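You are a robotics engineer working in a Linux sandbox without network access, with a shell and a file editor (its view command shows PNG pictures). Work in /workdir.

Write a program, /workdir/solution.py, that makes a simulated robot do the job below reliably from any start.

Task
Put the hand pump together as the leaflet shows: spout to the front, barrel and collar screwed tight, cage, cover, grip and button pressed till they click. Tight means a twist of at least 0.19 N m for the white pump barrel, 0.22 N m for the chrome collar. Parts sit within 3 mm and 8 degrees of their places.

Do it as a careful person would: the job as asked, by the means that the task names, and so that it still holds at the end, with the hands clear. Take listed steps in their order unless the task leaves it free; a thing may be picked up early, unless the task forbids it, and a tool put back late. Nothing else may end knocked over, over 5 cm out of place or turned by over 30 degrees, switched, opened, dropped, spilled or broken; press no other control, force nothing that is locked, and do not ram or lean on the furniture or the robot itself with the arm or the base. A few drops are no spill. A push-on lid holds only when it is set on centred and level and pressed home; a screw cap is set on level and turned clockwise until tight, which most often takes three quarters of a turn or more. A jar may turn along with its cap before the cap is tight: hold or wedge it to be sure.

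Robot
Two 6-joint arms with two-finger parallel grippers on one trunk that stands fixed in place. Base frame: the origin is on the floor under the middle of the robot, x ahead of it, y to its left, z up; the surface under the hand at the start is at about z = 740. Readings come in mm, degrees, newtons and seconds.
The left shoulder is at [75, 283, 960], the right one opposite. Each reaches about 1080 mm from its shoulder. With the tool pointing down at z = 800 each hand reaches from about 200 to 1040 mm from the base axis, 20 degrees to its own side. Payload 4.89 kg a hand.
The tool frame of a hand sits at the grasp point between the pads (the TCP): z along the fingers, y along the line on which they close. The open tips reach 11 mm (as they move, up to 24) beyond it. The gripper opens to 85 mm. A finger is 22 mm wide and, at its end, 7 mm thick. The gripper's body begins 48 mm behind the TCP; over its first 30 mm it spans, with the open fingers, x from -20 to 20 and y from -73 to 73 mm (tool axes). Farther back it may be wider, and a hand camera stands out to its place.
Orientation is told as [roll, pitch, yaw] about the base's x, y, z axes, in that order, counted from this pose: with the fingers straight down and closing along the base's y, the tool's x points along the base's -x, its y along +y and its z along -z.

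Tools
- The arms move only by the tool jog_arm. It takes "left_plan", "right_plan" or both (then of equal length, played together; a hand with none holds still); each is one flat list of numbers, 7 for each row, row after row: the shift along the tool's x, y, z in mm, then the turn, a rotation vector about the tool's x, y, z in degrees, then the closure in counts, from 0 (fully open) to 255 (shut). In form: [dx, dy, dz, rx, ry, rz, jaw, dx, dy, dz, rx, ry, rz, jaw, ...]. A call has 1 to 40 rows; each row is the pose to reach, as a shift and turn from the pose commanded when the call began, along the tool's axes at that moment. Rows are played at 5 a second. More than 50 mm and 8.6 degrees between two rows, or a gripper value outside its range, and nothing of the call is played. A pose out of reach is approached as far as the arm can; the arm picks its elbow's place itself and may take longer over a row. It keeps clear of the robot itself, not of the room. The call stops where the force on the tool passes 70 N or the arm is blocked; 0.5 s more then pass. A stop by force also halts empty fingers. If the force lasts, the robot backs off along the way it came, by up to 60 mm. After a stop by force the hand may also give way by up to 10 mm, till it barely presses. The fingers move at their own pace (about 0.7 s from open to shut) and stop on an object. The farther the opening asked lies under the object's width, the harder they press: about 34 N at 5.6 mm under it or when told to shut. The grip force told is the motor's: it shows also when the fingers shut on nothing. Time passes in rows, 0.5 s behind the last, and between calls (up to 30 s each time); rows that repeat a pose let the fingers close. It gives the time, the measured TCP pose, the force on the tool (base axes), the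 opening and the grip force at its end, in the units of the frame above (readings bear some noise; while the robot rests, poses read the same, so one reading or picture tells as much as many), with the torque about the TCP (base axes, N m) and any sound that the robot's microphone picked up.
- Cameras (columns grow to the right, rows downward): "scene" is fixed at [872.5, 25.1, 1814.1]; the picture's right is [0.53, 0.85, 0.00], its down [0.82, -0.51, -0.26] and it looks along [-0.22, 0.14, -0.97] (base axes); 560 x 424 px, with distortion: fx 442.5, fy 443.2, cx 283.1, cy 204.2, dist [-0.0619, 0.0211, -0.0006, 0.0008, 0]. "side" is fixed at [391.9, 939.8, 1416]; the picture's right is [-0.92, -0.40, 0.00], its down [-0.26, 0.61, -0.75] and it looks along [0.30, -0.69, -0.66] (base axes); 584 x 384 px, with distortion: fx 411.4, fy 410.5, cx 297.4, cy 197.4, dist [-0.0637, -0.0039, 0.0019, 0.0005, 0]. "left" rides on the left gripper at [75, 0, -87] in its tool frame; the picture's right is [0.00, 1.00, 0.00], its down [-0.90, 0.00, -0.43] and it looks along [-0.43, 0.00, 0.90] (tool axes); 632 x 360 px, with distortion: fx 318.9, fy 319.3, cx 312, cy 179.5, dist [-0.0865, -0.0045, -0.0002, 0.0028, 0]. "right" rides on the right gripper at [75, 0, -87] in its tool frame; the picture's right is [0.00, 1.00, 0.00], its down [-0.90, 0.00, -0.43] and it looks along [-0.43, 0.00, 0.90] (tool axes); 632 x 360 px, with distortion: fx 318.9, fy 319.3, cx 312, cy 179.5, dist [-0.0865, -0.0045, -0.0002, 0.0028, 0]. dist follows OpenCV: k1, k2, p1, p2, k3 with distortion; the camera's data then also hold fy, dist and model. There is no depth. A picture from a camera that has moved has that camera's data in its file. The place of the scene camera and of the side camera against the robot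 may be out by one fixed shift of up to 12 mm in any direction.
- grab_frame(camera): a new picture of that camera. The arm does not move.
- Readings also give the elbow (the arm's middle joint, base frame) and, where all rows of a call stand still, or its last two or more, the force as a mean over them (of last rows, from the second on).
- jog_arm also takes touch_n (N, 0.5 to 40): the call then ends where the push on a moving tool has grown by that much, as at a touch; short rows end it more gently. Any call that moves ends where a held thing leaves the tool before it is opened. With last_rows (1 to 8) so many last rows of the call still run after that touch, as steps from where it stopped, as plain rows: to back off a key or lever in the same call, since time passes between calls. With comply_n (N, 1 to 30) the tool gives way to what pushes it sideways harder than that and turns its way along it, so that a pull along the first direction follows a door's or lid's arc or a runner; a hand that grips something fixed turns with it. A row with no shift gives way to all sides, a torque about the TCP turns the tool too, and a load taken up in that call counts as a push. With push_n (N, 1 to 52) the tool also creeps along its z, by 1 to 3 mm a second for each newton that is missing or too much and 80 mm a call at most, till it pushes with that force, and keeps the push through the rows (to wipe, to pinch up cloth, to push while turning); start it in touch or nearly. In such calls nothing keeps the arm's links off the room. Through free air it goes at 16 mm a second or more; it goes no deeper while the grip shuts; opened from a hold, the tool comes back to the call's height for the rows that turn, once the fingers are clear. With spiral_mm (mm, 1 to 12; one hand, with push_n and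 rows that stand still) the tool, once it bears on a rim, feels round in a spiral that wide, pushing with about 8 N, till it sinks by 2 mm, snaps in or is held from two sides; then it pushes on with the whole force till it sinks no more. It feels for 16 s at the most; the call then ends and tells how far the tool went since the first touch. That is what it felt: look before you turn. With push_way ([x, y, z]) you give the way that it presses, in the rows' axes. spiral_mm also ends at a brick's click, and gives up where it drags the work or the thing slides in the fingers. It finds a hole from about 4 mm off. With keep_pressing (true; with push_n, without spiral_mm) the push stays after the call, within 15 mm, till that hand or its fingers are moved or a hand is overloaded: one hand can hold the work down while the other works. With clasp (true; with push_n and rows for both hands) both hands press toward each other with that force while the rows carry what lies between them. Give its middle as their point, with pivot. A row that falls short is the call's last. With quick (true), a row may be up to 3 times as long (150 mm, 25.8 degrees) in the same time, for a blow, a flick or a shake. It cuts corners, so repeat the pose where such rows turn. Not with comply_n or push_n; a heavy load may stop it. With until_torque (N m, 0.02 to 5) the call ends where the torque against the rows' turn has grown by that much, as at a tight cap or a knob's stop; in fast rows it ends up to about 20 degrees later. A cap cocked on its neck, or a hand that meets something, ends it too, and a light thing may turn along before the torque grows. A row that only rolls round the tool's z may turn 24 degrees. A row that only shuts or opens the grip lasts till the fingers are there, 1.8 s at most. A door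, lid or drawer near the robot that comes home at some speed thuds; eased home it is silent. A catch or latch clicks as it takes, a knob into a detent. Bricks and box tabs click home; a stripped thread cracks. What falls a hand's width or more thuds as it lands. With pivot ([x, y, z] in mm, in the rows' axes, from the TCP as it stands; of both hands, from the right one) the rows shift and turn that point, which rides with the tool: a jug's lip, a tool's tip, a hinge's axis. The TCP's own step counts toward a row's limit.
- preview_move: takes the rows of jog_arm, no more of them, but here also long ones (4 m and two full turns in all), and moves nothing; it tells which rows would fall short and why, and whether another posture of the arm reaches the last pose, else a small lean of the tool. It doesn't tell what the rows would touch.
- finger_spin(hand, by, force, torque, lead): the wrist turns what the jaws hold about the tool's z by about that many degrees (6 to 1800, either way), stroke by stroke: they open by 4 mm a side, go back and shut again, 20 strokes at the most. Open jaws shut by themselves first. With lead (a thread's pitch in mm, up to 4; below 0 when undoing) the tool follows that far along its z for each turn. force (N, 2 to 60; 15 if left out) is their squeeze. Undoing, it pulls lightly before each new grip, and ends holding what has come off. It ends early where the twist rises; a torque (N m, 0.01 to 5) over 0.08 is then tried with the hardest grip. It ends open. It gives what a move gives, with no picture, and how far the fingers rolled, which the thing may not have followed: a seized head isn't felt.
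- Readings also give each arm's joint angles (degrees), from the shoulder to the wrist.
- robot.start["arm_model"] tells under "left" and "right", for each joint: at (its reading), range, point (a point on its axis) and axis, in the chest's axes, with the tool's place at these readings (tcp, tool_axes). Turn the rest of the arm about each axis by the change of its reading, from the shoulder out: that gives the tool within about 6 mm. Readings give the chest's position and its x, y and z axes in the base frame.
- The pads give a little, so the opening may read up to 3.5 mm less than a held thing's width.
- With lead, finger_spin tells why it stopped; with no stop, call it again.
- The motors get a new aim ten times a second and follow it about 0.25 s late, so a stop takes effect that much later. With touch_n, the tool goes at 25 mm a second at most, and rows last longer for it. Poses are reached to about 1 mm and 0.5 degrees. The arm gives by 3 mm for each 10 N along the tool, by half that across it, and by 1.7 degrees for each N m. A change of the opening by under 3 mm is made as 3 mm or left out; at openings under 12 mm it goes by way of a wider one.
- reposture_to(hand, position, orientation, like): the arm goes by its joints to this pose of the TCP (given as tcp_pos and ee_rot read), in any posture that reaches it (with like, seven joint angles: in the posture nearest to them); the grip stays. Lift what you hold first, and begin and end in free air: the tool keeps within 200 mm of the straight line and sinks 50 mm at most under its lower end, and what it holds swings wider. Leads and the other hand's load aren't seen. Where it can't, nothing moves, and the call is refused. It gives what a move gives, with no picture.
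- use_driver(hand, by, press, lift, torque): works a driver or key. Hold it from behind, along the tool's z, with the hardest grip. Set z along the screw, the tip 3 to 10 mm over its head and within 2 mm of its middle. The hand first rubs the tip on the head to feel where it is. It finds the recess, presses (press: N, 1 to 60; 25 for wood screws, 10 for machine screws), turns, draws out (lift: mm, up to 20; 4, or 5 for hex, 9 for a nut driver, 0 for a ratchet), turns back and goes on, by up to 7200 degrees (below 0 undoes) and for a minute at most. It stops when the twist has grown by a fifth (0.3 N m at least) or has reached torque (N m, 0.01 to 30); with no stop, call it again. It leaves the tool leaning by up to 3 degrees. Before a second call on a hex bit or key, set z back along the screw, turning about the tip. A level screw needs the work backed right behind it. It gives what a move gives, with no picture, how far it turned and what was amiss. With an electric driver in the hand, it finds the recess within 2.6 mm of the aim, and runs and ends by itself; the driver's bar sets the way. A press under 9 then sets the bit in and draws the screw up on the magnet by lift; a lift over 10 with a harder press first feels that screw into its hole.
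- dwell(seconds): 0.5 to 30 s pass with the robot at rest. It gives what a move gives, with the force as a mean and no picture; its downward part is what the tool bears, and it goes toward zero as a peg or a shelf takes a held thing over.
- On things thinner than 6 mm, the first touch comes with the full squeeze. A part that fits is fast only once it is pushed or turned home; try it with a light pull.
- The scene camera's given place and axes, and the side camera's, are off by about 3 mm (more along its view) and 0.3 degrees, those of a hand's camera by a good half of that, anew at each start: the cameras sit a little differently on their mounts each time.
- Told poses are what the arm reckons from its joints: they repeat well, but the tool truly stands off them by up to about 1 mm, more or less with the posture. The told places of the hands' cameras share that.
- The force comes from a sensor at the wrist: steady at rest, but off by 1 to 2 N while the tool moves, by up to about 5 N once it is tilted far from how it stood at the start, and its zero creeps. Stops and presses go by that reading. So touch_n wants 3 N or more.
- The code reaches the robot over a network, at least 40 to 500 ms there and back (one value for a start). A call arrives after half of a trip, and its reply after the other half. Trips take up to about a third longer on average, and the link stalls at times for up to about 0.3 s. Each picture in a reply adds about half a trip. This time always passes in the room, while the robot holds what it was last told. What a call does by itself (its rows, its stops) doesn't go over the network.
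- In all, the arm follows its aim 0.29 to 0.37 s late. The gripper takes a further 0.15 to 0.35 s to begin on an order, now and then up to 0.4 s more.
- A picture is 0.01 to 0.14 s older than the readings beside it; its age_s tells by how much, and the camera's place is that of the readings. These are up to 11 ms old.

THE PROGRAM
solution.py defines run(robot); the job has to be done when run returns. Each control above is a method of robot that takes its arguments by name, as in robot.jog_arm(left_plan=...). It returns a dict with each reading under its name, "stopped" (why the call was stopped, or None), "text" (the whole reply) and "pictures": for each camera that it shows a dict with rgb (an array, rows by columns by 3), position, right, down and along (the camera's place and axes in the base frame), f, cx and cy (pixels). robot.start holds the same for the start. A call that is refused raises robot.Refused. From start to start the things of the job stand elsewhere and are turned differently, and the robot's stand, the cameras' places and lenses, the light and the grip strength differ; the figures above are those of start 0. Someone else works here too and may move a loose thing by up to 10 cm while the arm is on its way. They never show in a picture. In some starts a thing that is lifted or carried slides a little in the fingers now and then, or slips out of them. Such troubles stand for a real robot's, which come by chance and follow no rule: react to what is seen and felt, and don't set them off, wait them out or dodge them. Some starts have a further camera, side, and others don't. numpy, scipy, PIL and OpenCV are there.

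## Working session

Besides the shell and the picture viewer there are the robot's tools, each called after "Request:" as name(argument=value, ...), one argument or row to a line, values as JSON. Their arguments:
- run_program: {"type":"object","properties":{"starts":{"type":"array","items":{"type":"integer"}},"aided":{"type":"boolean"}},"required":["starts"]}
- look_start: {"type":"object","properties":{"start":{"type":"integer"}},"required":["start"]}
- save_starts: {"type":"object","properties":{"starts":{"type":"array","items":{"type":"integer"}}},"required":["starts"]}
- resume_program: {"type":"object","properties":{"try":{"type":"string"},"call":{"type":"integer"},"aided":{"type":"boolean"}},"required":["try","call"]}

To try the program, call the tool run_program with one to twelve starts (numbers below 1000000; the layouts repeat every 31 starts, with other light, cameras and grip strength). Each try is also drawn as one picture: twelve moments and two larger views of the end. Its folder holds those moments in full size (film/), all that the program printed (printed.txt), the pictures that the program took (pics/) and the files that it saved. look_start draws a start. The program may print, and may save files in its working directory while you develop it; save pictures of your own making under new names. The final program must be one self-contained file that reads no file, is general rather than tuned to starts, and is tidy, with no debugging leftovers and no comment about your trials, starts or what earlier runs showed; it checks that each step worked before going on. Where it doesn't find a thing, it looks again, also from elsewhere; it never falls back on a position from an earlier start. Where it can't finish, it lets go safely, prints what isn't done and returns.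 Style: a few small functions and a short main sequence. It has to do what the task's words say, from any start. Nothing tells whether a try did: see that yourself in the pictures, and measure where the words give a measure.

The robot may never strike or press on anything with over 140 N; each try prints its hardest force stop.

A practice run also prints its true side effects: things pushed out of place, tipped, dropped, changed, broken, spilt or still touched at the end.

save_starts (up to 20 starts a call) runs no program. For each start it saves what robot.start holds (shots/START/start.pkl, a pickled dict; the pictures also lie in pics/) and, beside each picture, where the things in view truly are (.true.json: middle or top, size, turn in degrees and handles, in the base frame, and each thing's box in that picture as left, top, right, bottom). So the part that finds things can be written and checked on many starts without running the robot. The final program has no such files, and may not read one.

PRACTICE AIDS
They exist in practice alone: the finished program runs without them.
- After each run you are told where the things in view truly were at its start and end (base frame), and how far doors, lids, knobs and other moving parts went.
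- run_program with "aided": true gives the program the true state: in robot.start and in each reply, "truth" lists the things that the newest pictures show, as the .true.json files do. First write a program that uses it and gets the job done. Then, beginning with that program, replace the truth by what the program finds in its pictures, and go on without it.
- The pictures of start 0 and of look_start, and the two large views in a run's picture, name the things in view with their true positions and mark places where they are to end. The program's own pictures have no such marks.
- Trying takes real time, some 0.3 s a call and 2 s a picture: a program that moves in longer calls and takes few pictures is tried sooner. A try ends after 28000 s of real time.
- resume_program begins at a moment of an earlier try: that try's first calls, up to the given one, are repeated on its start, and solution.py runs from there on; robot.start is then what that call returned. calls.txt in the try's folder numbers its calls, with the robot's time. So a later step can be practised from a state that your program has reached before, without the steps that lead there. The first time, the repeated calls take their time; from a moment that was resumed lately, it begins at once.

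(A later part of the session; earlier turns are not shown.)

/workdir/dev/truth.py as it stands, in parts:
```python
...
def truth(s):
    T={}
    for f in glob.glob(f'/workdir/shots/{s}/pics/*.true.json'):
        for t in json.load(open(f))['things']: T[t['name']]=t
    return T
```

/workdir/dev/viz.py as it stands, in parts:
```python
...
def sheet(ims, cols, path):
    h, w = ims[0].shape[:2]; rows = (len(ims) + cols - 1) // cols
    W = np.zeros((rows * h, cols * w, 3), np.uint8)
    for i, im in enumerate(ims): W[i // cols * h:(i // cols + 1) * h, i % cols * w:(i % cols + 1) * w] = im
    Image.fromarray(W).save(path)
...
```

```bash
cd /workdir; ls; cat dev/base0.py; cat dev/quick.py
```

```text
dev
pics
runs
shots
solution.py
start0
import numpy as np, cv2, pickle
from scipy.spatial.transform import Rotation as Rot
R0 = np.diag([-1.0, 1.0, -1.0])
def rot_of(rpy): return Rot.from_euler('xyz', rpy, degrees=True).as_matrix() @ R0
def rpy_of(R): return Rot.from_matrix(R @ R0).as_euler('xyz', degrees=True)
class Arm:
    def __init__(s, robot, side):
        s.robot, s.side, s.jaw = robot, side, 0
        s.take(robot.start)
    def take(s, r):
        s.r = r
        s.p = np.array(r[s.side + '_tcp_pos'], float); s.R = rot_of(r[s.side + '_ee_rot'])
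        return r
    def rows(s, p, R, jaw, step=45, turn=8):
        d = s.R.T @ (np.array(p, float) - s.p); w = Rot.from_matrix(s.R.T @ R).as_rotvec(degrees=True)
        n = max(1, int(np.ceil(max(np.linalg.norm(d) / step, np.linalg.norm(w) / turn))))
        return [[*(d * k / n), *(w * k / n), jaw] for k in range(1, n + 1)]
    def jog(s, rows, **kw):
        return s.take(s.robot.jog_arm(**{s.side + '_plan': [float(v) for r in rows for v in r]}, **kw))
    def go(s, p, R=None, jaw=None, step=45, turn=8, **kw):
        if jaw is not None: s.jaw = jaw
        R = s.R if R is None else R
        rows = s.rows(p, R, s.jaw, step, turn)
        while len(rows) > 40:
            s.jog(rows[:40], **kw); rows = s.rows(p, R, s.jaw, step, turn)
        return s.jog(rows, **kw)
    def cam_go(s, target, dist, R):
        c = np.array([75, 0, -87.]); a = np.array([-0.4303, 0, 0.9027])
        return s.go(np.array(target) - R @ (c + a * dist), R)
    def pic(s):
        return s.robot.grab_frame(camera=s.side)['pictures'][s.side]
def ext(w): return 10.8 + np.sqrt(57.5**2 - (w/2 - 5.5)**2) - 44
def cnt(w): return float(np.clip((85.3 - w) / 0.335, 0, 255))
def brief(r, s='left'):
    extra = [l for l in r['text'].split('\n') if not l.startswith(('left_', 'right_', 'chest', 't:', 'left joints', 'right joints'))]
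    print('   ', r['t'], r[s+'_tcp_pos'], r[s+'_ee_rot'], 'F', r[s+'_contact_force'], 'T', r[s+'_ft_torque'], 'w', r[s+'_grip_width'], r[s+'_grasp_force'], [e[:160] for e in extra])
B = np.array([744.3, 229.6])
def tr(robot, n, cam='left'):
    r = robot.grab_frame(camera=cam)
    for t in r['truth']:
        if n in t['name']:
            print('  truth', t['name'], t['centre'], 'yaw', t['yaw'], 'tilt', t['tilt']); return t
def pick(A, xy, tipz, w, yaw=0, clear=12):
    R = rot_of([0, 0, yaw]); z = tipz + ext(w)
    A.go([A.p[0], A.p[1], 990]); A.go([*xy, 990], R, jaw=cnt(min(85, w + clear)))
    A.go([*xy, z + 35], R); A.go([*xy, z + 35], R)
    brief(A.go([*xy, z], R, step=8, touch_n=5))
    A.jaw = cnt(w - 8); brief(A.jog([[0,0,0,0,0,0,A.jaw]]))
    A.go([*xy, 990], R)
def put(A, xy, tipz, w, yaw=0, above=8, over=2, touch=5):
    R = rot_of([0, 0, yaw]); z = tipz + ext(w)
    A.go([*xy, max(990, z + above)], R); A.go([*xy, z + above], R); brief(A.go([*xy, z + above], R)); A.pic()
    brief(A.go([*xy, z - over], R, step=3, touch_n=touch)); print('    tip', A.p[2] - ext(w), 'expected', tipz)
def release(A, w, clear=10):
    A.jaw = cnt(w + clear); brief(A.jog([[0,0,0,0,0,0,A.jaw]])); A.go(A.p + [0, 0, 45])
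def press(A, xy, top, n=30):
    R = rot_of([0, 0, 0]); A.go([*xy, top + 24 + 8], R, jaw=255); A.jog([[0,0,0,0,0,0,255]])
    brief(A.go([*xy, top + 24 - 8], R, step=2, touch_n=4)); print('    top', A.p[2] - 24)
    brief(A.go([*xy, top + 24 - 20], R, step=2, touch_n=n)); print('    top', A.p[2] - 24)
    A.go([*xy, top + 24 + 4], R)
    brief(A.go([*xy, top + 24 - 8], R, step=2, touch_n=4)); print('    top', A.p[2] - 24)
    A.go([*xy, top + 24 + 45], R)
```

```bash
cd /workdir; cat dev/viz.py dev/truth.py dev/fit0.py dev/over.py; ls runs runs/016_start0 shots/0 shots/0/pics; cat solution.py | tail -80
```

```text
import numpy as np, cv2, pickle
from PIL import Image
def project(c, P):
    P = np.atleast_2d(np.asarray(P, float)) - c['position']
    z = P @ c['along']; x = P @ c['right'] / z; y = P @ c['down'] / z
    k1, k2, p1, p2, k3 = c['dist']; r2 = x * x + y * y; s = 1 + k1 * r2 + k2 * r2 ** 2 + k3 * r2 ** 3
    xd = x * s + 2 * p1 * x * y + p2 * (r2 + 2 * x * x); yd = y * s + p1 * (r2 + 2 * y * y) + 2 * p2 * x * y
    return np.c_[xd * c['f'] + c['cx'], yd * c['fy'] + c['cy']]
def virt(c, target, half, px=400):
    """virtual pinhole view, upright, centred on target; half = half width in mm at the target"""
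    target = np.asarray(target, float)
    a = target - c['position']; d = np.linalg.norm(a); a /= d
    r = np.cross(a, [0, 0, 1.]); r /= np.linalg.norm(r); dn = np.cross(a, r)
    u = (np.arange(px) - px / 2 + .5) / (px / 2) * half
    U, V = np.meshgrid(u, u)
    P = target + U[..., None] * r + V[..., None] * dn
    uv = project(c, P.reshape(-1, 3)).reshape(px, px, 2).astype(np.float32)
    return cv2.remap(c['rgb'], uv[..., 0], uv[..., 1], cv2.INTER_CUBIC)
def sheet(ims, cols, path):
    h, w = ims[0].shape[:2]; rows = (len(ims) + cols - 1) // cols
    W = np.zeros((rows * h, cols * w, 3), np.uint8)
    for i, im in enumerate(ims): W[i // cols * h:(i // cols + 1) * h, i % cols * w:(i % cols + 1) * w] = im
    Image.fromarray(W).save(path)
def loadpic(path):
    import json
    c = json.load(open(path.replace('.png', '.json')))
    for k in ('position', 'right', 'down', 'along', 'dist'): c[k] = np.array(c[k], float)
    c['rgb'] = np.array(Image.open(path).convert('RGB'))
    return c
import json,glob
def truth(s):
    T={}
    for f in glob.glob(f'/workdir/shots/{s}/pics/*.true.json'):
        for t in json.load(open(f))['things']: T[t['name']]=t
    return T
import numpy as np, cv2
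from scipy.ndimage import map_coordinates
from scipy.optimize import least_squares
from scipy.spatial.transform import Rotation as Rot
from viz import *
def prep(c):
    c['img'] = cv2.GaussianBlur(np.sqrt(c['rgb'].astype(np.float32) / 255 + .01), (0, 0), .7); return c
def sample(img, uv):
    return cv2.remap(img, uv[..., 0].astype(np.float32), uv[..., 1].astype(np.float32), cv2.INTER_CUBIC, borderMode=cv2.BORDER_REPLICATE)
def edges(c, P, Tn, reach):
    uv = project(c, P); t = project(c, P + .05 * Tn) - uv; t /= np.linalg.norm(t, axis=1)[:, None]
    n = np.c_[t[:, 1], -t[:, 0]]
    s = np.arange(-reach - .5, reach + .51, .25)
    prof = sample(c['img'], uv[:, None] + s[None, :, None] * n[:, None])
    g = np.linalg.norm(prof[:, 4:] - prof[:, :-4], axis=2); s = s[2:-2]
    k = np.argmax(g * np.exp(-.5 * (s / reach) ** 2), 1)
    w = g[np.arange(len(k)), k]
    return uv + s[k][:, None] * n, n, w
def circle(c, r, n=48, a0=0, a1=360):
    th = np.radians(np.linspace(a0, a1, n, endpoint=False))
    return c + r * np.c_[np.cos(th), np.sin(th), 0 * th], np.c_[-np.sin(th), np.cos(th), 0 * th]
from fit0 import *
def vproj(c, target, half, px, P):
    target = np.asarray(target, float)
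    a = target - c['position']; d = np.linalg.norm(a); a /= d
    r = np.cross(a, [0, 0, 1.]); r /= np.linalg.norm(r); dn = np.cross(a, r)
    Q = P - c['position']; s = d / (Q @ a)
    return np.c_[(Q @ r) * s, (Q @ dn) * s] / half * px / 2 + px / 2 - .5
def overlay(c, target, half, px, pts, gain=1):
    im = virt(c, target, half, px)
    im = np.clip((im / 255.) ** gain * 255, 0, 255).astype(np.uint8)
    for P in pts:
        for u, v in vproj(c, target, half, px, P): cv2.circle(im, (int(u * 16), int(v * 16)), 16, (0, 255, 255), -1, cv2.LINE_AA, 4)
    return im
def backproj(c, target, half, px, u, v, z):
    target = np.asarray(target, float)
    a = target - c['position']; a /= np.linalg.norm(a)
    r = np.cross(a, [0, 0, 1.]); r /= np.linalg.norm(r); dn = np.cross(a, r)
    d = target + (u - px / 2) / (px / 2) * half * r + (v - px / 2) / (px / 2) * half * dn - c['position']
    return d / np.linalg.norm(d)
def corrected(c, x=np.array([0, .6, .7, .41, 0, 0])):
    c2 = dict(c); M = np.c_[c['right'], c['down'], c['along']]
    R = M @ np.array([[0, 1, 0], [-.9027, 0, -.4303], [-.4303, 0, .9027]])
    Q = Rot.from_rotvec(R @ x[3:6], degrees=True).as_matrix()
    c2['position'] = c['position'] + R @ x[:3]
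    for k in ('right', 'down', 'along'): c2[k] = Q @ c[k]
    return prep(c2)
def ring(c, a, r, z, n=36):
    a = np.asarray(a, float); a = a / np.linalg.norm(a)
    u = np.cross(a, [.3, .5, .81]); u /= np.linalg.norm(u); v = np.cross(a, u); th = np.linspace(0, 2 * np.pi, n, endpoint=False)
    return np.asarray(c) + z * a + r * (np.outer(np.cos(th), u) + np.outer(np.sin(th), v))
runs:
003_start0
004_start0
005_start0
006_start0
007_start0
008_start0
009_start0
010_start0
011_start0
012_start0
013_start0
014_start0
015_start0
016_start0

runs/016_start0:
calls.txt
film
film.png
g.pkl
pics
printed.txt
solution.py

shots/0:
pics
start.pkl

shots/0/pics:
000_left.json
000_left.png
000_left.true.json
000_right.json
000_right.png
000_right.true.json
000_scene.json
000_scene.png
000_scene.true.json
000_side.json
000_side.png
000_side.true.json
def rot_of(rpy): return Rot.from_euler('xyz', rpy, degrees=True).as_matrix() @ R0
def rpy_of(R): return Rot.from_matrix(R @ R0).as_euler('xyz', degrees=True)
class Arm:
    def __init__(s, robot, side):
        s.robot, s.side, s.jaw = robot, side, 0
        s.take(robot.start)
    def take(s, r):
        s.r = r
        s.p = np.array(r[s.side + '_tcp_pos'], float); s.R = rot_of(r[s.side + '_ee_rot'])
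        return r
    def rows(s, p, R, jaw, step=45, turn=8):
        d = s.R.T @ (np.array(p, float) - s.p); w = Rot.from_matrix(s.R.T @ R).as_rotvec(degrees=True)
        n = max(1, int(np.ceil(max(np.linalg.norm(d) / step, np.linalg.norm(w) / turn))))
        return [[*(d * k / n), *(w * k / n), jaw] for k in range(1, n + 1)]
    def jog(s, rows, **kw):
        return s.take(s.robot.jog_arm(**{s.side + '_plan': [float(v) for r in rows for v in r]}, **kw))
    def go(s, p, R=None, jaw=None, step=45, turn=8, **kw):
        if jaw is not None: s.jaw = jaw
        R = s.R if R is None else R
        rows = s.rows(p, R, s.jaw, step, turn)
        while len(rows) > 40:
            s.jog(rows[:40], **kw); rows = s.rows(p, R, s.jaw, step, turn)
        return s.jog(rows, **kw)
    def cam_go(s, target, dist, R):
        c = np.array([75, 0, -87.]); a = np.array([-0.4303, 0, 0.9027])
        return s.go(np.array(target) - R @ (c + a * dist), R)
    def pic(s):
        return s.robot.grab_frame(camera=s.side)['pictures'][s.side]
def ext(w): return 10.8 + np.sqrt(57.5**2 - (w/2 - 5.5)**2) - 44
def cnt(w): return float(np.clip((85.3 - w) / 0.335, 0, 255))
def brief(r, s='left'):
    extra = [l for l in r['text'].split('\n') if not l.startswith(('left_', 'right_', 'chest', 't:', 'left joints', 'right joints'))]
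    print('   ', r['t'], r[s+'_tcp_pos'], r[s+'_ee_rot'], 'F', r[s+'_contact_force'], 'T', r[s+'_ft_torque'], 'w', r[s+'_grip_width'], r[s+'_grasp_force'], [e[:160] for e in extra])
B = np.array([744.3, 229.6])
def tr(robot, n, cam='left'):
    r = robot.grab_frame(camera=cam)
    for t in r['truth']:
        if n in t['name']:
            print('  truth', t['name'], t['centre'], 'yaw', t['yaw'], 'tilt', t['tilt']); return t
def pick(A, xy, tipz, w, yaw=0, clear=12):
    R = rot_of([0, 0, yaw]); z = tipz + ext(w)
    A.go([A.p[0], A.p[1], 990]); A.go([*xy, 990], R, jaw=cnt(min(85, w + clear)))
    A.go([*xy, z + 35], R); A.go([*xy, z + 35], R)
    brief(A.go([*xy, z], R, step=8, touch_n=5))
    A.jaw = cnt(w - 8); brief(A.jog([[0,0,0,0,0,0,A.jaw]]))
    A.go([*xy, 990], R)
def put(A, xy, tipz, w, yaw=0, above=8, over=2, touch=5):
    R = rot_of([0, 0, yaw]); z = tipz + ext(w)
    A.go([*xy, max(990, z + above)], R); A.go([*xy, z + above], R); brief(A.go([*xy, z + above], R)); A.pic()
    brief(A.go([*xy, z - over], R, step=3, touch_n=touch)); print('    tip', A.p[2] - ext(w), 'expected', tipz)
def release(A, w, clear=10):
    A.jaw = cnt(w + clear); brief(A.jog([[0,0,0,0,0,0,A.jaw]])); A.go(A.p + [0, 0, 45])
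def press(A, xy, top, n=30):
    R = rot_of([0, 0, 0]); A.go([*xy, top + 24 + 8], R, jaw=255); A.jog([[0,0,0,0,0,0,255]])
    brief(A.go([*xy, top + 24 - 8], R, step=2, touch_n=4)); print('    top', A.p[2] - 24)
    brief(A.go([*xy, top + 24 - 20], R, step=2, touch_n=n)); print('    top', A.p[2] - 24)
    A.go([*xy, top + 24 + 4], R)
    brief(A.go([*xy, top + 24 - 8], R, step=2, touch_n=4)); print('    top', A.p[2] - 24)
    A.go([*xy, top + 24 + 45], R)
def run(robot):
    L = Arm(robot, 'left'); L.jaw = cnt(38); out = []
    R = rot_of([0, 0, 0])
    for tq in (.3, .4, .6):
        r = robot.finger_spin(hand='left', by=200, force=30, torque=tq, lead=2); L.take(r); brief(r)
        for t in robot.grab_frame(camera='scene')['truth']:
            if any(k in t['name'] for k in ('collar', 'barrel', 'spout')): print(t['name'], t['centre'], t['yaw'])
            if 'spout' in t['name']: y = np.radians(t['yaw'])
    L.jaw = cnt(66); L.go(L.p + [0, 0, 70]); L.go(L.p, R)
    S = B + 55 * np.array([np.sin(y), -np.cos(y)])
    print('valve', S)
    L.go([880, 129, 860], R, jaw=cnt(24)); L.go([925, 129, 800], R); L.go([925, 129, 800], R)
    brief(L.go([925, 129, 749 + 24.3], R, step=8, touch_n=5)); L.jaw = cnt(5); brief(L.jog([[0,0,0,0,0,0,L.jaw]])); L.go([915, 129, 820]); L.go([840, 129, 960]); out.append(L.pic())
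    put(L, S, 877, 13, above=14, over=10); tr(robot, 'valve'); release(L, 13); tr(robot, 'valve'); out.append(L.pic())
    print('cover')
    c = np.array([691, -155, 752.]); a = np.array([0, -1., 0]); ph = np.radians(50); zt = -np.cos(ph) * a - np.sin(ph) * np.array([0, 0, 1.])
    yt = np.array([-1., 0, 0]); R1 = np.c_[np.cross(yt, zt), yt, zt]; print(rpy_of(R1))
    p = c - zt * (ext(24) - 5)
    L.go([680, 0, 990]); L.go(p - zt * 50, R1, jaw=cnt(38)); brief(L.r); out.append(L.pic())
    brief(L.go(p, R1, step=6, touch_n=5)); L.jaw = cnt(16); brief(L.jog([[0,0,0,0,0,0,L.jaw]])); L.go(p + [0, 0, 80]); tr(robot, 'cover'); out.append(L.pic())
    pickle.dump(out, open('g.pkl', 'wb'))
```

View /workdir/start0/pics/000_scene.png

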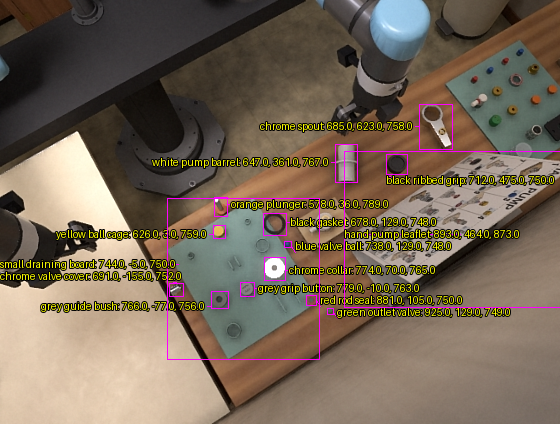

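```bash
cd /workdir; cat shots/0/pics/000_scene.true.json | head -c 2500; echo; cat runs/016_start0/printed.txt | cut -c1-400; ls runs/003_start0/pics runs/004_start0/pics | head -80; python3 -c "
import pickle
s=pickle.load(open('shots/0/start.pkl','rb'))
print(s.keys()); print(s['arm_model']); print({k:(v if k!='rgb' else v.shape) for k,v in s['pictures']['left'].items()})"
```

```text
{"time_s": 0.0, "things": [{"name": "blue valve ball", "centre": [738.0, 129.0, 748.0], "size": [16.0, 16.0, 16.0], "yaw": 131.0, "tilt": 169, "foot_top_z": [738.0, 758.0], "box": [284, 241, 291, 247]}, {"name": "black gasket", "centre": [678.0, 129.0, 748.0], "size": [56.0, 56.0, 4.0], "yaw": -75.0, "tilt": 13, "foot_top_z": [738.0, 758.0], "box": [263, 213, 286, 235]}, {"name": "chrome spout", "centre": [685.0, 623.0, 758.0], "size": [56.0, 125.0, 36.0], "yaw": 79.0, "tilt": 0, "foot_top_z": [740.0, 776.0], "box": [419, 104, 452, 149]}, {"name": "green outlet valve", "centre": [925.0, 129.0, 749.0], "size": [13.0, 13.0, 18.0], "yaw": 128.0, "tilt": 0, "foot_top_z": [740.0, 758.0], "box": [327, 308, 333, 314]}, {"name": "orange plunger", "centre": [578.0, 36.0, 789.0], "size": [27.0, 27.0, 98.0], "yaw": -95.0, "tilt": 0, "foot_top_z": [740.0, 838.0], "box": [214, 197, 227, 216]}, {"name": "grey guide bush", "centre": [766.0, -77.0, 756.0], "size": [37.0, 37.0, 16.0], "yaw": -173.0, "tilt": 0, "foot_top_z": [748.0, 764.0], "box": [211, 291, 228, 308]}, {"name": "red rod seal", "centre": [881.0, 105.0, 750.0], "size": [25.0, 25.0, 5.0], "yaw": 71.0, "tilt": 0, "foot_top_z": [748.0, 753.0], "box": [306, 295, 316, 305]}, {"name": "yellow ball cage", "centre": [626.0, 3.0, 759.0], "size": [26.0, 26.0, 22.0], "yaw": 95.0, "tilt": 0, "foot_top_z": [748.0, 770.0], "box": [213, 225, 225, 238]},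 {"name": "white pump barrel", "centre": [647.0, 361.0, 767.0], "size": [54.0, 54.0, 90.0], "yaw": -32.0, "tilt": 99, "foot_top_z": [733.0, 800.0], "box": [335, 144, 357, 182]}, {"name": "chrome valve cover", "centre": [691.0, -155.0, 752.0], "size": [24.0, 24.0, 23.0], "yaw": -5.0, "tilt": 89, "foot_top_z": [737.0, 767.0], "box": [169, 283, 183, 296]}, {"name": "chrome collar", "centre": [774.0, 70.0, 765.0], "size": [48.0, 48.0, 34.0], "yaw": -90.0, "tilt": 0, "foot_top_z": [748.0, 782.0], "box": [264, 257, 285, 280]}, {"name": "black ribbed grip", "centre": [712.0, 475.0, 750.0], "size": [47.0, 47.0, 20.0], "yaw": 137.0, "tilt": 0, "foot_top_z": [740.0, 760.0], "box": [386, 154, 407, 174]}, {"name": "grey grip button", "centre": [779.0, -10.0, 763.0], "size": [32.0, 32.0, 14.0], "yaw": -90.0, "tilt": 0, "foot_top_z": [756.0, 770.0], "box": [240, 282, 254, 296]}, {"name": "hand pump leaflet", "centre": [893.0, 464.0, 873.0], "size": [420.0, 193.0, 265.0], "yaw": -89.0, "tilt": 0, "foot_top_z": [740.0, 1005.0], "box": [344, 151, 577, 307]}, {"name": "small draining board", 
    664.0 [743.4, 229.4, 903.1] [0.1, 0.2, -47.4] F [-0.3, -0.8, 0.1] T [0.1, -0.04, 0.02] w 69.7 0.0 ['fingers rolled: 0.0', 'strokes: 2', 'stopped: the twist at the wrist rose to the torque asked for']
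chrome spout [710.0, 228.0, 857.0] -87.0
white pump barrel [744.0, 230.0, 835.0] 173.0
chrome collar [744.0, 230.0, 884.0] 176.0
    677.9 [743.4, 229.7, 903.3] [0.1, 0.2, -56.0] F [-0.2, -1.4, 0.0] T [0.18, -0.01, 0.01] w 69.7 0.1 ['fingers rolled: 0.0', 'strokes: 2', 'stopped: the twist at the wrist rose to the torque asked for']
chrome spout [710.0, 229.0, 857.0] -90.0
white pump barrel [744.0, 230.0, 835.0] 170.0
chrome collar [744.0, 230.0, 884.0] 169.0
    692.3 [743.7, 229.4, 903.4] [-0.1, 0.2, -60.3] F [0.2, -1.0, 0.6] T [0.13, 0.02, 0.02] w 68.9 0.1 ['fingers rolled: 0.0', 'strokes: 2', 'stopped: the twist at the wrist rose to the torque asked for']
chrome spout [710.0, 231.0, 857.0] -92.0
white pump barrel [744.0, 230.0, 835.0] 169.0
chrome collar [744.0, 230.0, 884.0] 165.0
valve [689.33350451 231.51947232]
    703.6 [925.2, 129.1, 774.5] [-0.1, 0.1, 0.0] F [0.3, -0.9, 0.4] T [0.11, 0.03, 0.03] w 24.3 0.0 []
    705.2 [925.3, 129.0, 774.7] [0.3, -0.2, 0.0] F [0.8, -0.8, 0.9] T [0.11, 0.05, 0.02] w 12.7 22.8 []
    713.1 [689.7, 231.4, 914.9] [0.1, 0.1, 0.0] F [-0.4, -1.0, 0.4] T [0.13, -0.04, 0.03] w 12.7 23.1 []
    715.4 [690.0, 231.5, 908.2] [0.1, 0.1, 0.0] F [-0.3, -1.3, 0.8] T [0.17, 0.01, 0.03] w 12.7 23.0 ["stopped in row 5 (left hand): the force on the tool changed by as much as was asked; the commanded pose now lies on the row's line, as far along as the tool got"]
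    tip 883.9086963097897 expected 877
  truth green outlet valve [689.0, 232.0, 882.0] yaw 129.0 tilt 1
    717.3 [689.2, 231.9, 908.3] [0.1, 0.1, 0.0] F [0.1, -1.2, 0.3] T [0.17, 0.01, 0.02] w 22.7 0.1 []
  truth green outlet valve [688.0, 231.0, 876.0] yaw 125.0 tilt 0
cover
[  0. -40.  90.]
    725.3 [688.0, -146.9, 852.5] [6.9, -30.2, 63.7] F [-1.0, -1.6, 0.6] T [0.14, -0.11, 0.01] w 37.5 0.1 ['left hand out of reach, approached as far as the arm can: row 10 (row 10: joint 3 at its end (1 is at the shoulder); short by 8.0 mm and 3.0 degrees)']
    728.1 [685.8, -147.0, 845.9] [6.4, -30.7, 64.9] F [-1.0, -2.4, 0.5] T [0.24, -0.1, 0.03] w 37.5 0.2 ['left hand out of reach, approached as far as the arm can: row 2 (row 2: joint 3 at its end (1 is at the shoulder); short by 6.0 mm and 2.0 degrees)']
    729.6 [685.8, -147.0, 845.9] [6.4, -30.7, 64.9] F [-0.7, -2.3, 0.7] T [0.22, -0.06, 0.06] w 15.7 0.1 []
  truth chrome valve cover [691.0, -155.0, 752.0] yaw -5.0 tilt 89
runs/003_start0/pics:
000_left.json
000_left.png
000_right.json
000_right.png
000_scene.json
000_scene.png
000_side.json
000_side.png
004_left.json
004_left.png
006_left.json
006_left.png
009_left.json
009_left.png
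011_left.json
011_left.png
014_left.json
014_left.png
016_left.json
016_left.png
018_left.json
018_left.png
021_left.json
021_left.png
023_left.json
023_left.png

runs/004_start0/pics:
000_left.json
000_left.png
000_right.json
000_right.png
000_scene.json
000_scene.png
000_side.json
000_side.png
006_left.json
006_left.png
011_left.json
011_left.png
016_left.json
016_left.png
021_left.json
021_left.png
026_left.json
026_left.png
031_left.json
031_left.png
036_left.json
036_left.png
041_left.json
041_left.png
046_left.json
046_left.png
051_left.json
051_left.png
056_left.json
056_left.png
061_left.json
061_left.png
066_left.json
066_left.png
071_left.json
071_left.png
076_left.json
076_left.png
081_left.json
081_left.png
086_left.json
086_left.png
091_left.json
091_left.png
095_left.json
095_left.png
100_left.json
100_left.png
105_left.json
105_left.png
110_left.json
dict_keys(['stopped', 'text', 't', 'left_tcp_pos', 'left_ee_rot', 'left_contact_force', 'left_ft_torque', 'left_grip_width', 'left_grasp_force', 'left_joint angles', 'left_elbow', 'right_tcp_pos', 'right_ee_rot', 'right_contact_force', 'right_ft_torque', 'right_grip_width', 'right_grasp_force', 'right_joint angles', 'right_elbow', 'chest position', 'chest axes', 'pictures', 'arm_model'])
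{'left': {'at': [-6.32, 13.29, 0.0, 89.48, 102.8, 90.06, -6.42], 'range': [[-170.0, 170.0], [-95.0, 112.0], [0.0, 0.0], [2.0, 164.0], [-66.0, 273.0], [-170.0, 170.0], [-175.0, 175.0]], 'point': [[60.0, 420.0, 0.0], [75.2, 282.8, 0.0], [75.2, 282.8, 0.0], [157.9, 423.8, 413.6], [537.8, 465.9, 327.0], [551.8, 339.7, 327.0], [651.3, 350.8, 227.1]], 'axis': [[0.0, 0.0, -1.0], [-0.1101, 0.9939, 0.0], [0.0, 0.0, 0.0], [-0.1101, 0.9939, 0.0], [0.1101, -0.9939, 0.0], [0.9939, 0.1101, 0.0006], [-0.0004, -0.0011, 1.0]], 'slides': [False, False, False, False, False, False, False], 'tcp': [651.3, 350.9, 85.0], 'tool_axes': [[-1.0, 0.0018, -0.0004], [0.0018, 1.0, 0.0011], [0.0004, 0.0011, -1.0]]}, 'right': {'at': [5.72, 11.05, 0.0, 84.47, 95.53, 90.0, 5.72], 'range': [[-170.0, 170.0], [-95.0, 112.0], [0.0, 0.0], [2.0, 164.0], [-66.0, 273.0], [-170.0, 170.0], [-175.0, 175.0]], 'point': [[60.0, -420.0, 0.0], [46.2, -282.7, 0.0], [46.2, -282.7, 0.0], [140.4, -404.9, 417.1], [528.6, -366.0, 379.4], [516.0, -239.7, 379.4], [615.5, -229.7, 279.4]], 'axis': [[0.0, 0.0, 1.0], [-0.0997, 0.995, 0.0], [0.0, 0.0, 0.0], [-0.0997, 0.995, 0.0], [0.0997, -0.995, 0.0], [-0.995, -0.0997, -0.0002], [0.0002, 0.0, -1.0]], 'slides': [False, False, False, False, False, False, False], 'tcp': [615.5, -229.7, 137.4], 'tool_axes': [[-1.0, 0.0, -0.0002], [0.0, 1.0, 0.0], [0.0002, 0.0, -1.0]]}}
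{'position': array([ 576.7,  352. , 1132.5]), 'right': array([0.0031, 1.    , 0.0016]), 'down': array([ 0.9027, -0.0035,  0.4303]), 'along': array([ 4.303e-01,  2.000e-04, -9.027e-01]), 'f': 318.9, 'cx': 312.0, 'cy': 179.5, 'fy': 319.3, 'dist': array([-0.0865, -0.0045, -0.0002,  0.0028,  0.    ]), 'model': 'radial', 'age_s': 0.026, 'rgb': (360, 632, 3)}
```

```bash
cd /workdir/dev; cat > /tmp/a.py <<'E'
import sys; sys.path.insert(0,'/workdir/dev')
from viz import *; from truth import *
import glob
ims=[np.array(Image.open(f).convert('RGB')) for f in sorted(glob.glob('/workdir/runs/003_start0/pics/*_left.png'))][:6]
sheet(ims,2,'/tmp/s.png')
rows=[]
for s in range(31):
    T=truth(s)
    for n,t in T.items():
        if 'leaflet' in n or 'board' in n: continue
        c=np.array(t['centre'][:2]); dl=np.hypot(*(c-[60,420])); dr=np.hypot(*(c-[60,-420]))
        rows.append((min(dl,dr),dl,dr,s,n,t['centre'],t['tilt']))
rows.sort(reverse=True)
for r in rows[:40]: print([round(x) for x in r[:3]],r[3:])
print(len(rows),'left>900',sum(r[1]>900 for r in rows),'both>900',sum(r[0]>900 for r in rows))
E
python3 /tmp/a.py
```

```text
[1028, 1028, 1129] (14, 'orange plunger', [1046.0, 129.0, 789.0], 0)
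[1027, 1068, 1027] (1, 'blue valve ball', [1018.0, -51.0, 748.0], 0)
[1022, 1022, 1051] (13, 'green outlet valve', [1007.0, 36.0, 749.0], 0)
[1010, 1114, 1010] (6, 'orange plunger', [1028.0, -132.0, 789.0], 0)
[1001, 1013, 1001] (24, 'green outlet valve', [975.0, -14.0, 749.0], 0)
[999, 1069, 999] (30, 'orange plunger', [1002.0, -86.0, 789.0], 0)
[993, 1068, 993] (12, 'orange plunger', [997.0, -92.0, 789.0], 0)
[991, 991, 1038] (28, 'orange plunger', [982.0, 57.0, 789.0], 0)
[990, 1087, 990] (18, 'grey guide bush', [1003.0, -120.0, 748.0], 0)
[989, 989, 1005] (29, 'green outlet valve', [964.0, 19.0, 757.0], 0)
[985, 985, 1065] (22, 'orange plunger', [991.0, 97.0, 789.0], 0)
[981, 1079, 981] (19, 'green outlet valve', [994.0, -121.0, 749.0], 0)
[980, 1015, 980] (4, 'blue valve ball', [964.0, -41.0, 748.0], 0)
[977, 977, 1025] (11, 'red rod seal', [967.0, 58.0, 742.0], 0)
[976, 1090, 976] (16, 'grey guide bush', [995.0, -141.0, 748.0], 0)
[974, 975, 974] (5, 'green outlet valve', [939.0, -1.0, 749.0], 0)
[974, 1105, 974] (24, 'orange plunger', [999.0, -163.0, 789.0], 0)
[970, 971, 970] (23, 'black gasket', [935.0, -2.0, 742.0], 0)
[967, 1082, 967] (9, 'black gasket', [986.0, -140.0, 742.0], 0)
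[965, 965, 1076] (4, 'grey guide bush', [982.0, 135.0, 748.0], 0)
[962, 1035, 962] (17, 'green outlet valve', [962.0, -87.0, 757.0], 0)
[961, 961, 979] (14, 'grey guide bush', [934.0, 20.0, 756.0], 0)
[961, 961, 979] (8, 'red rod seal', [934.0, 20.0, 742.0], 0)
[960, 960, 1167] (14, 'red rod seal', [1007.0, 262.0, 742.0], 0)
[959, 983, 959] (3, 'green outlet valve', [935.0, -27.0, 757.0], 0)
[957, 957, 1041] (26, 'black gasket', [962.0, 99.0, 747.0], 10)
[951, 951, 984] (25, 'orange plunger', [931.0, 37.0, 789.0], 0)
[949, 949, 969] (10, 'black gasket', [922.0, 22.0, 742.0], 0)
[949, 1082, 949] (1, 'orange plunger', [973.0, -161.0, 797.0], 0)
[947, 947, 1020] (21, 'orange plunger', [946.0, 85.0, 789.0], 0)
[947, 1007, 947] (29, 'orange plunger', [940.0, -70.0, 797.0], 0)
[947, 1058, 947] (13, 'black gasket', [962.0, -133.0, 742.0], 0)
[945, 1090, 945] (29, 'black gasket', [973.0, -175.0, 747.0], 10)
[945, 967, 945] (18, 'black gasket', [918.0, -25.0, 749.0], 14)
[933, 933, 1068] (13, 'orange plunger', [956.0, 161.0, 789.0], 0)
[932, 932, 994] (2, 'orange plunger', [924.0, 71.0, 789.0], 0)
[930, 930, 958] (18, 'blue valve ball', [905.0, 32.0, 748.0], 0)
[930, 930, 988] (8, 'green outlet valve', [920.0, 67.0, 749.0], 180)
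[929, 1061, 929] (2, 'black gasket', [951.0, -156.0, 746.0], 9)
[929, 998, 929] (11, 'orange plunger', [924.0, -79.0, 797.0], 0)
405 left>900 127 both>900 62
```

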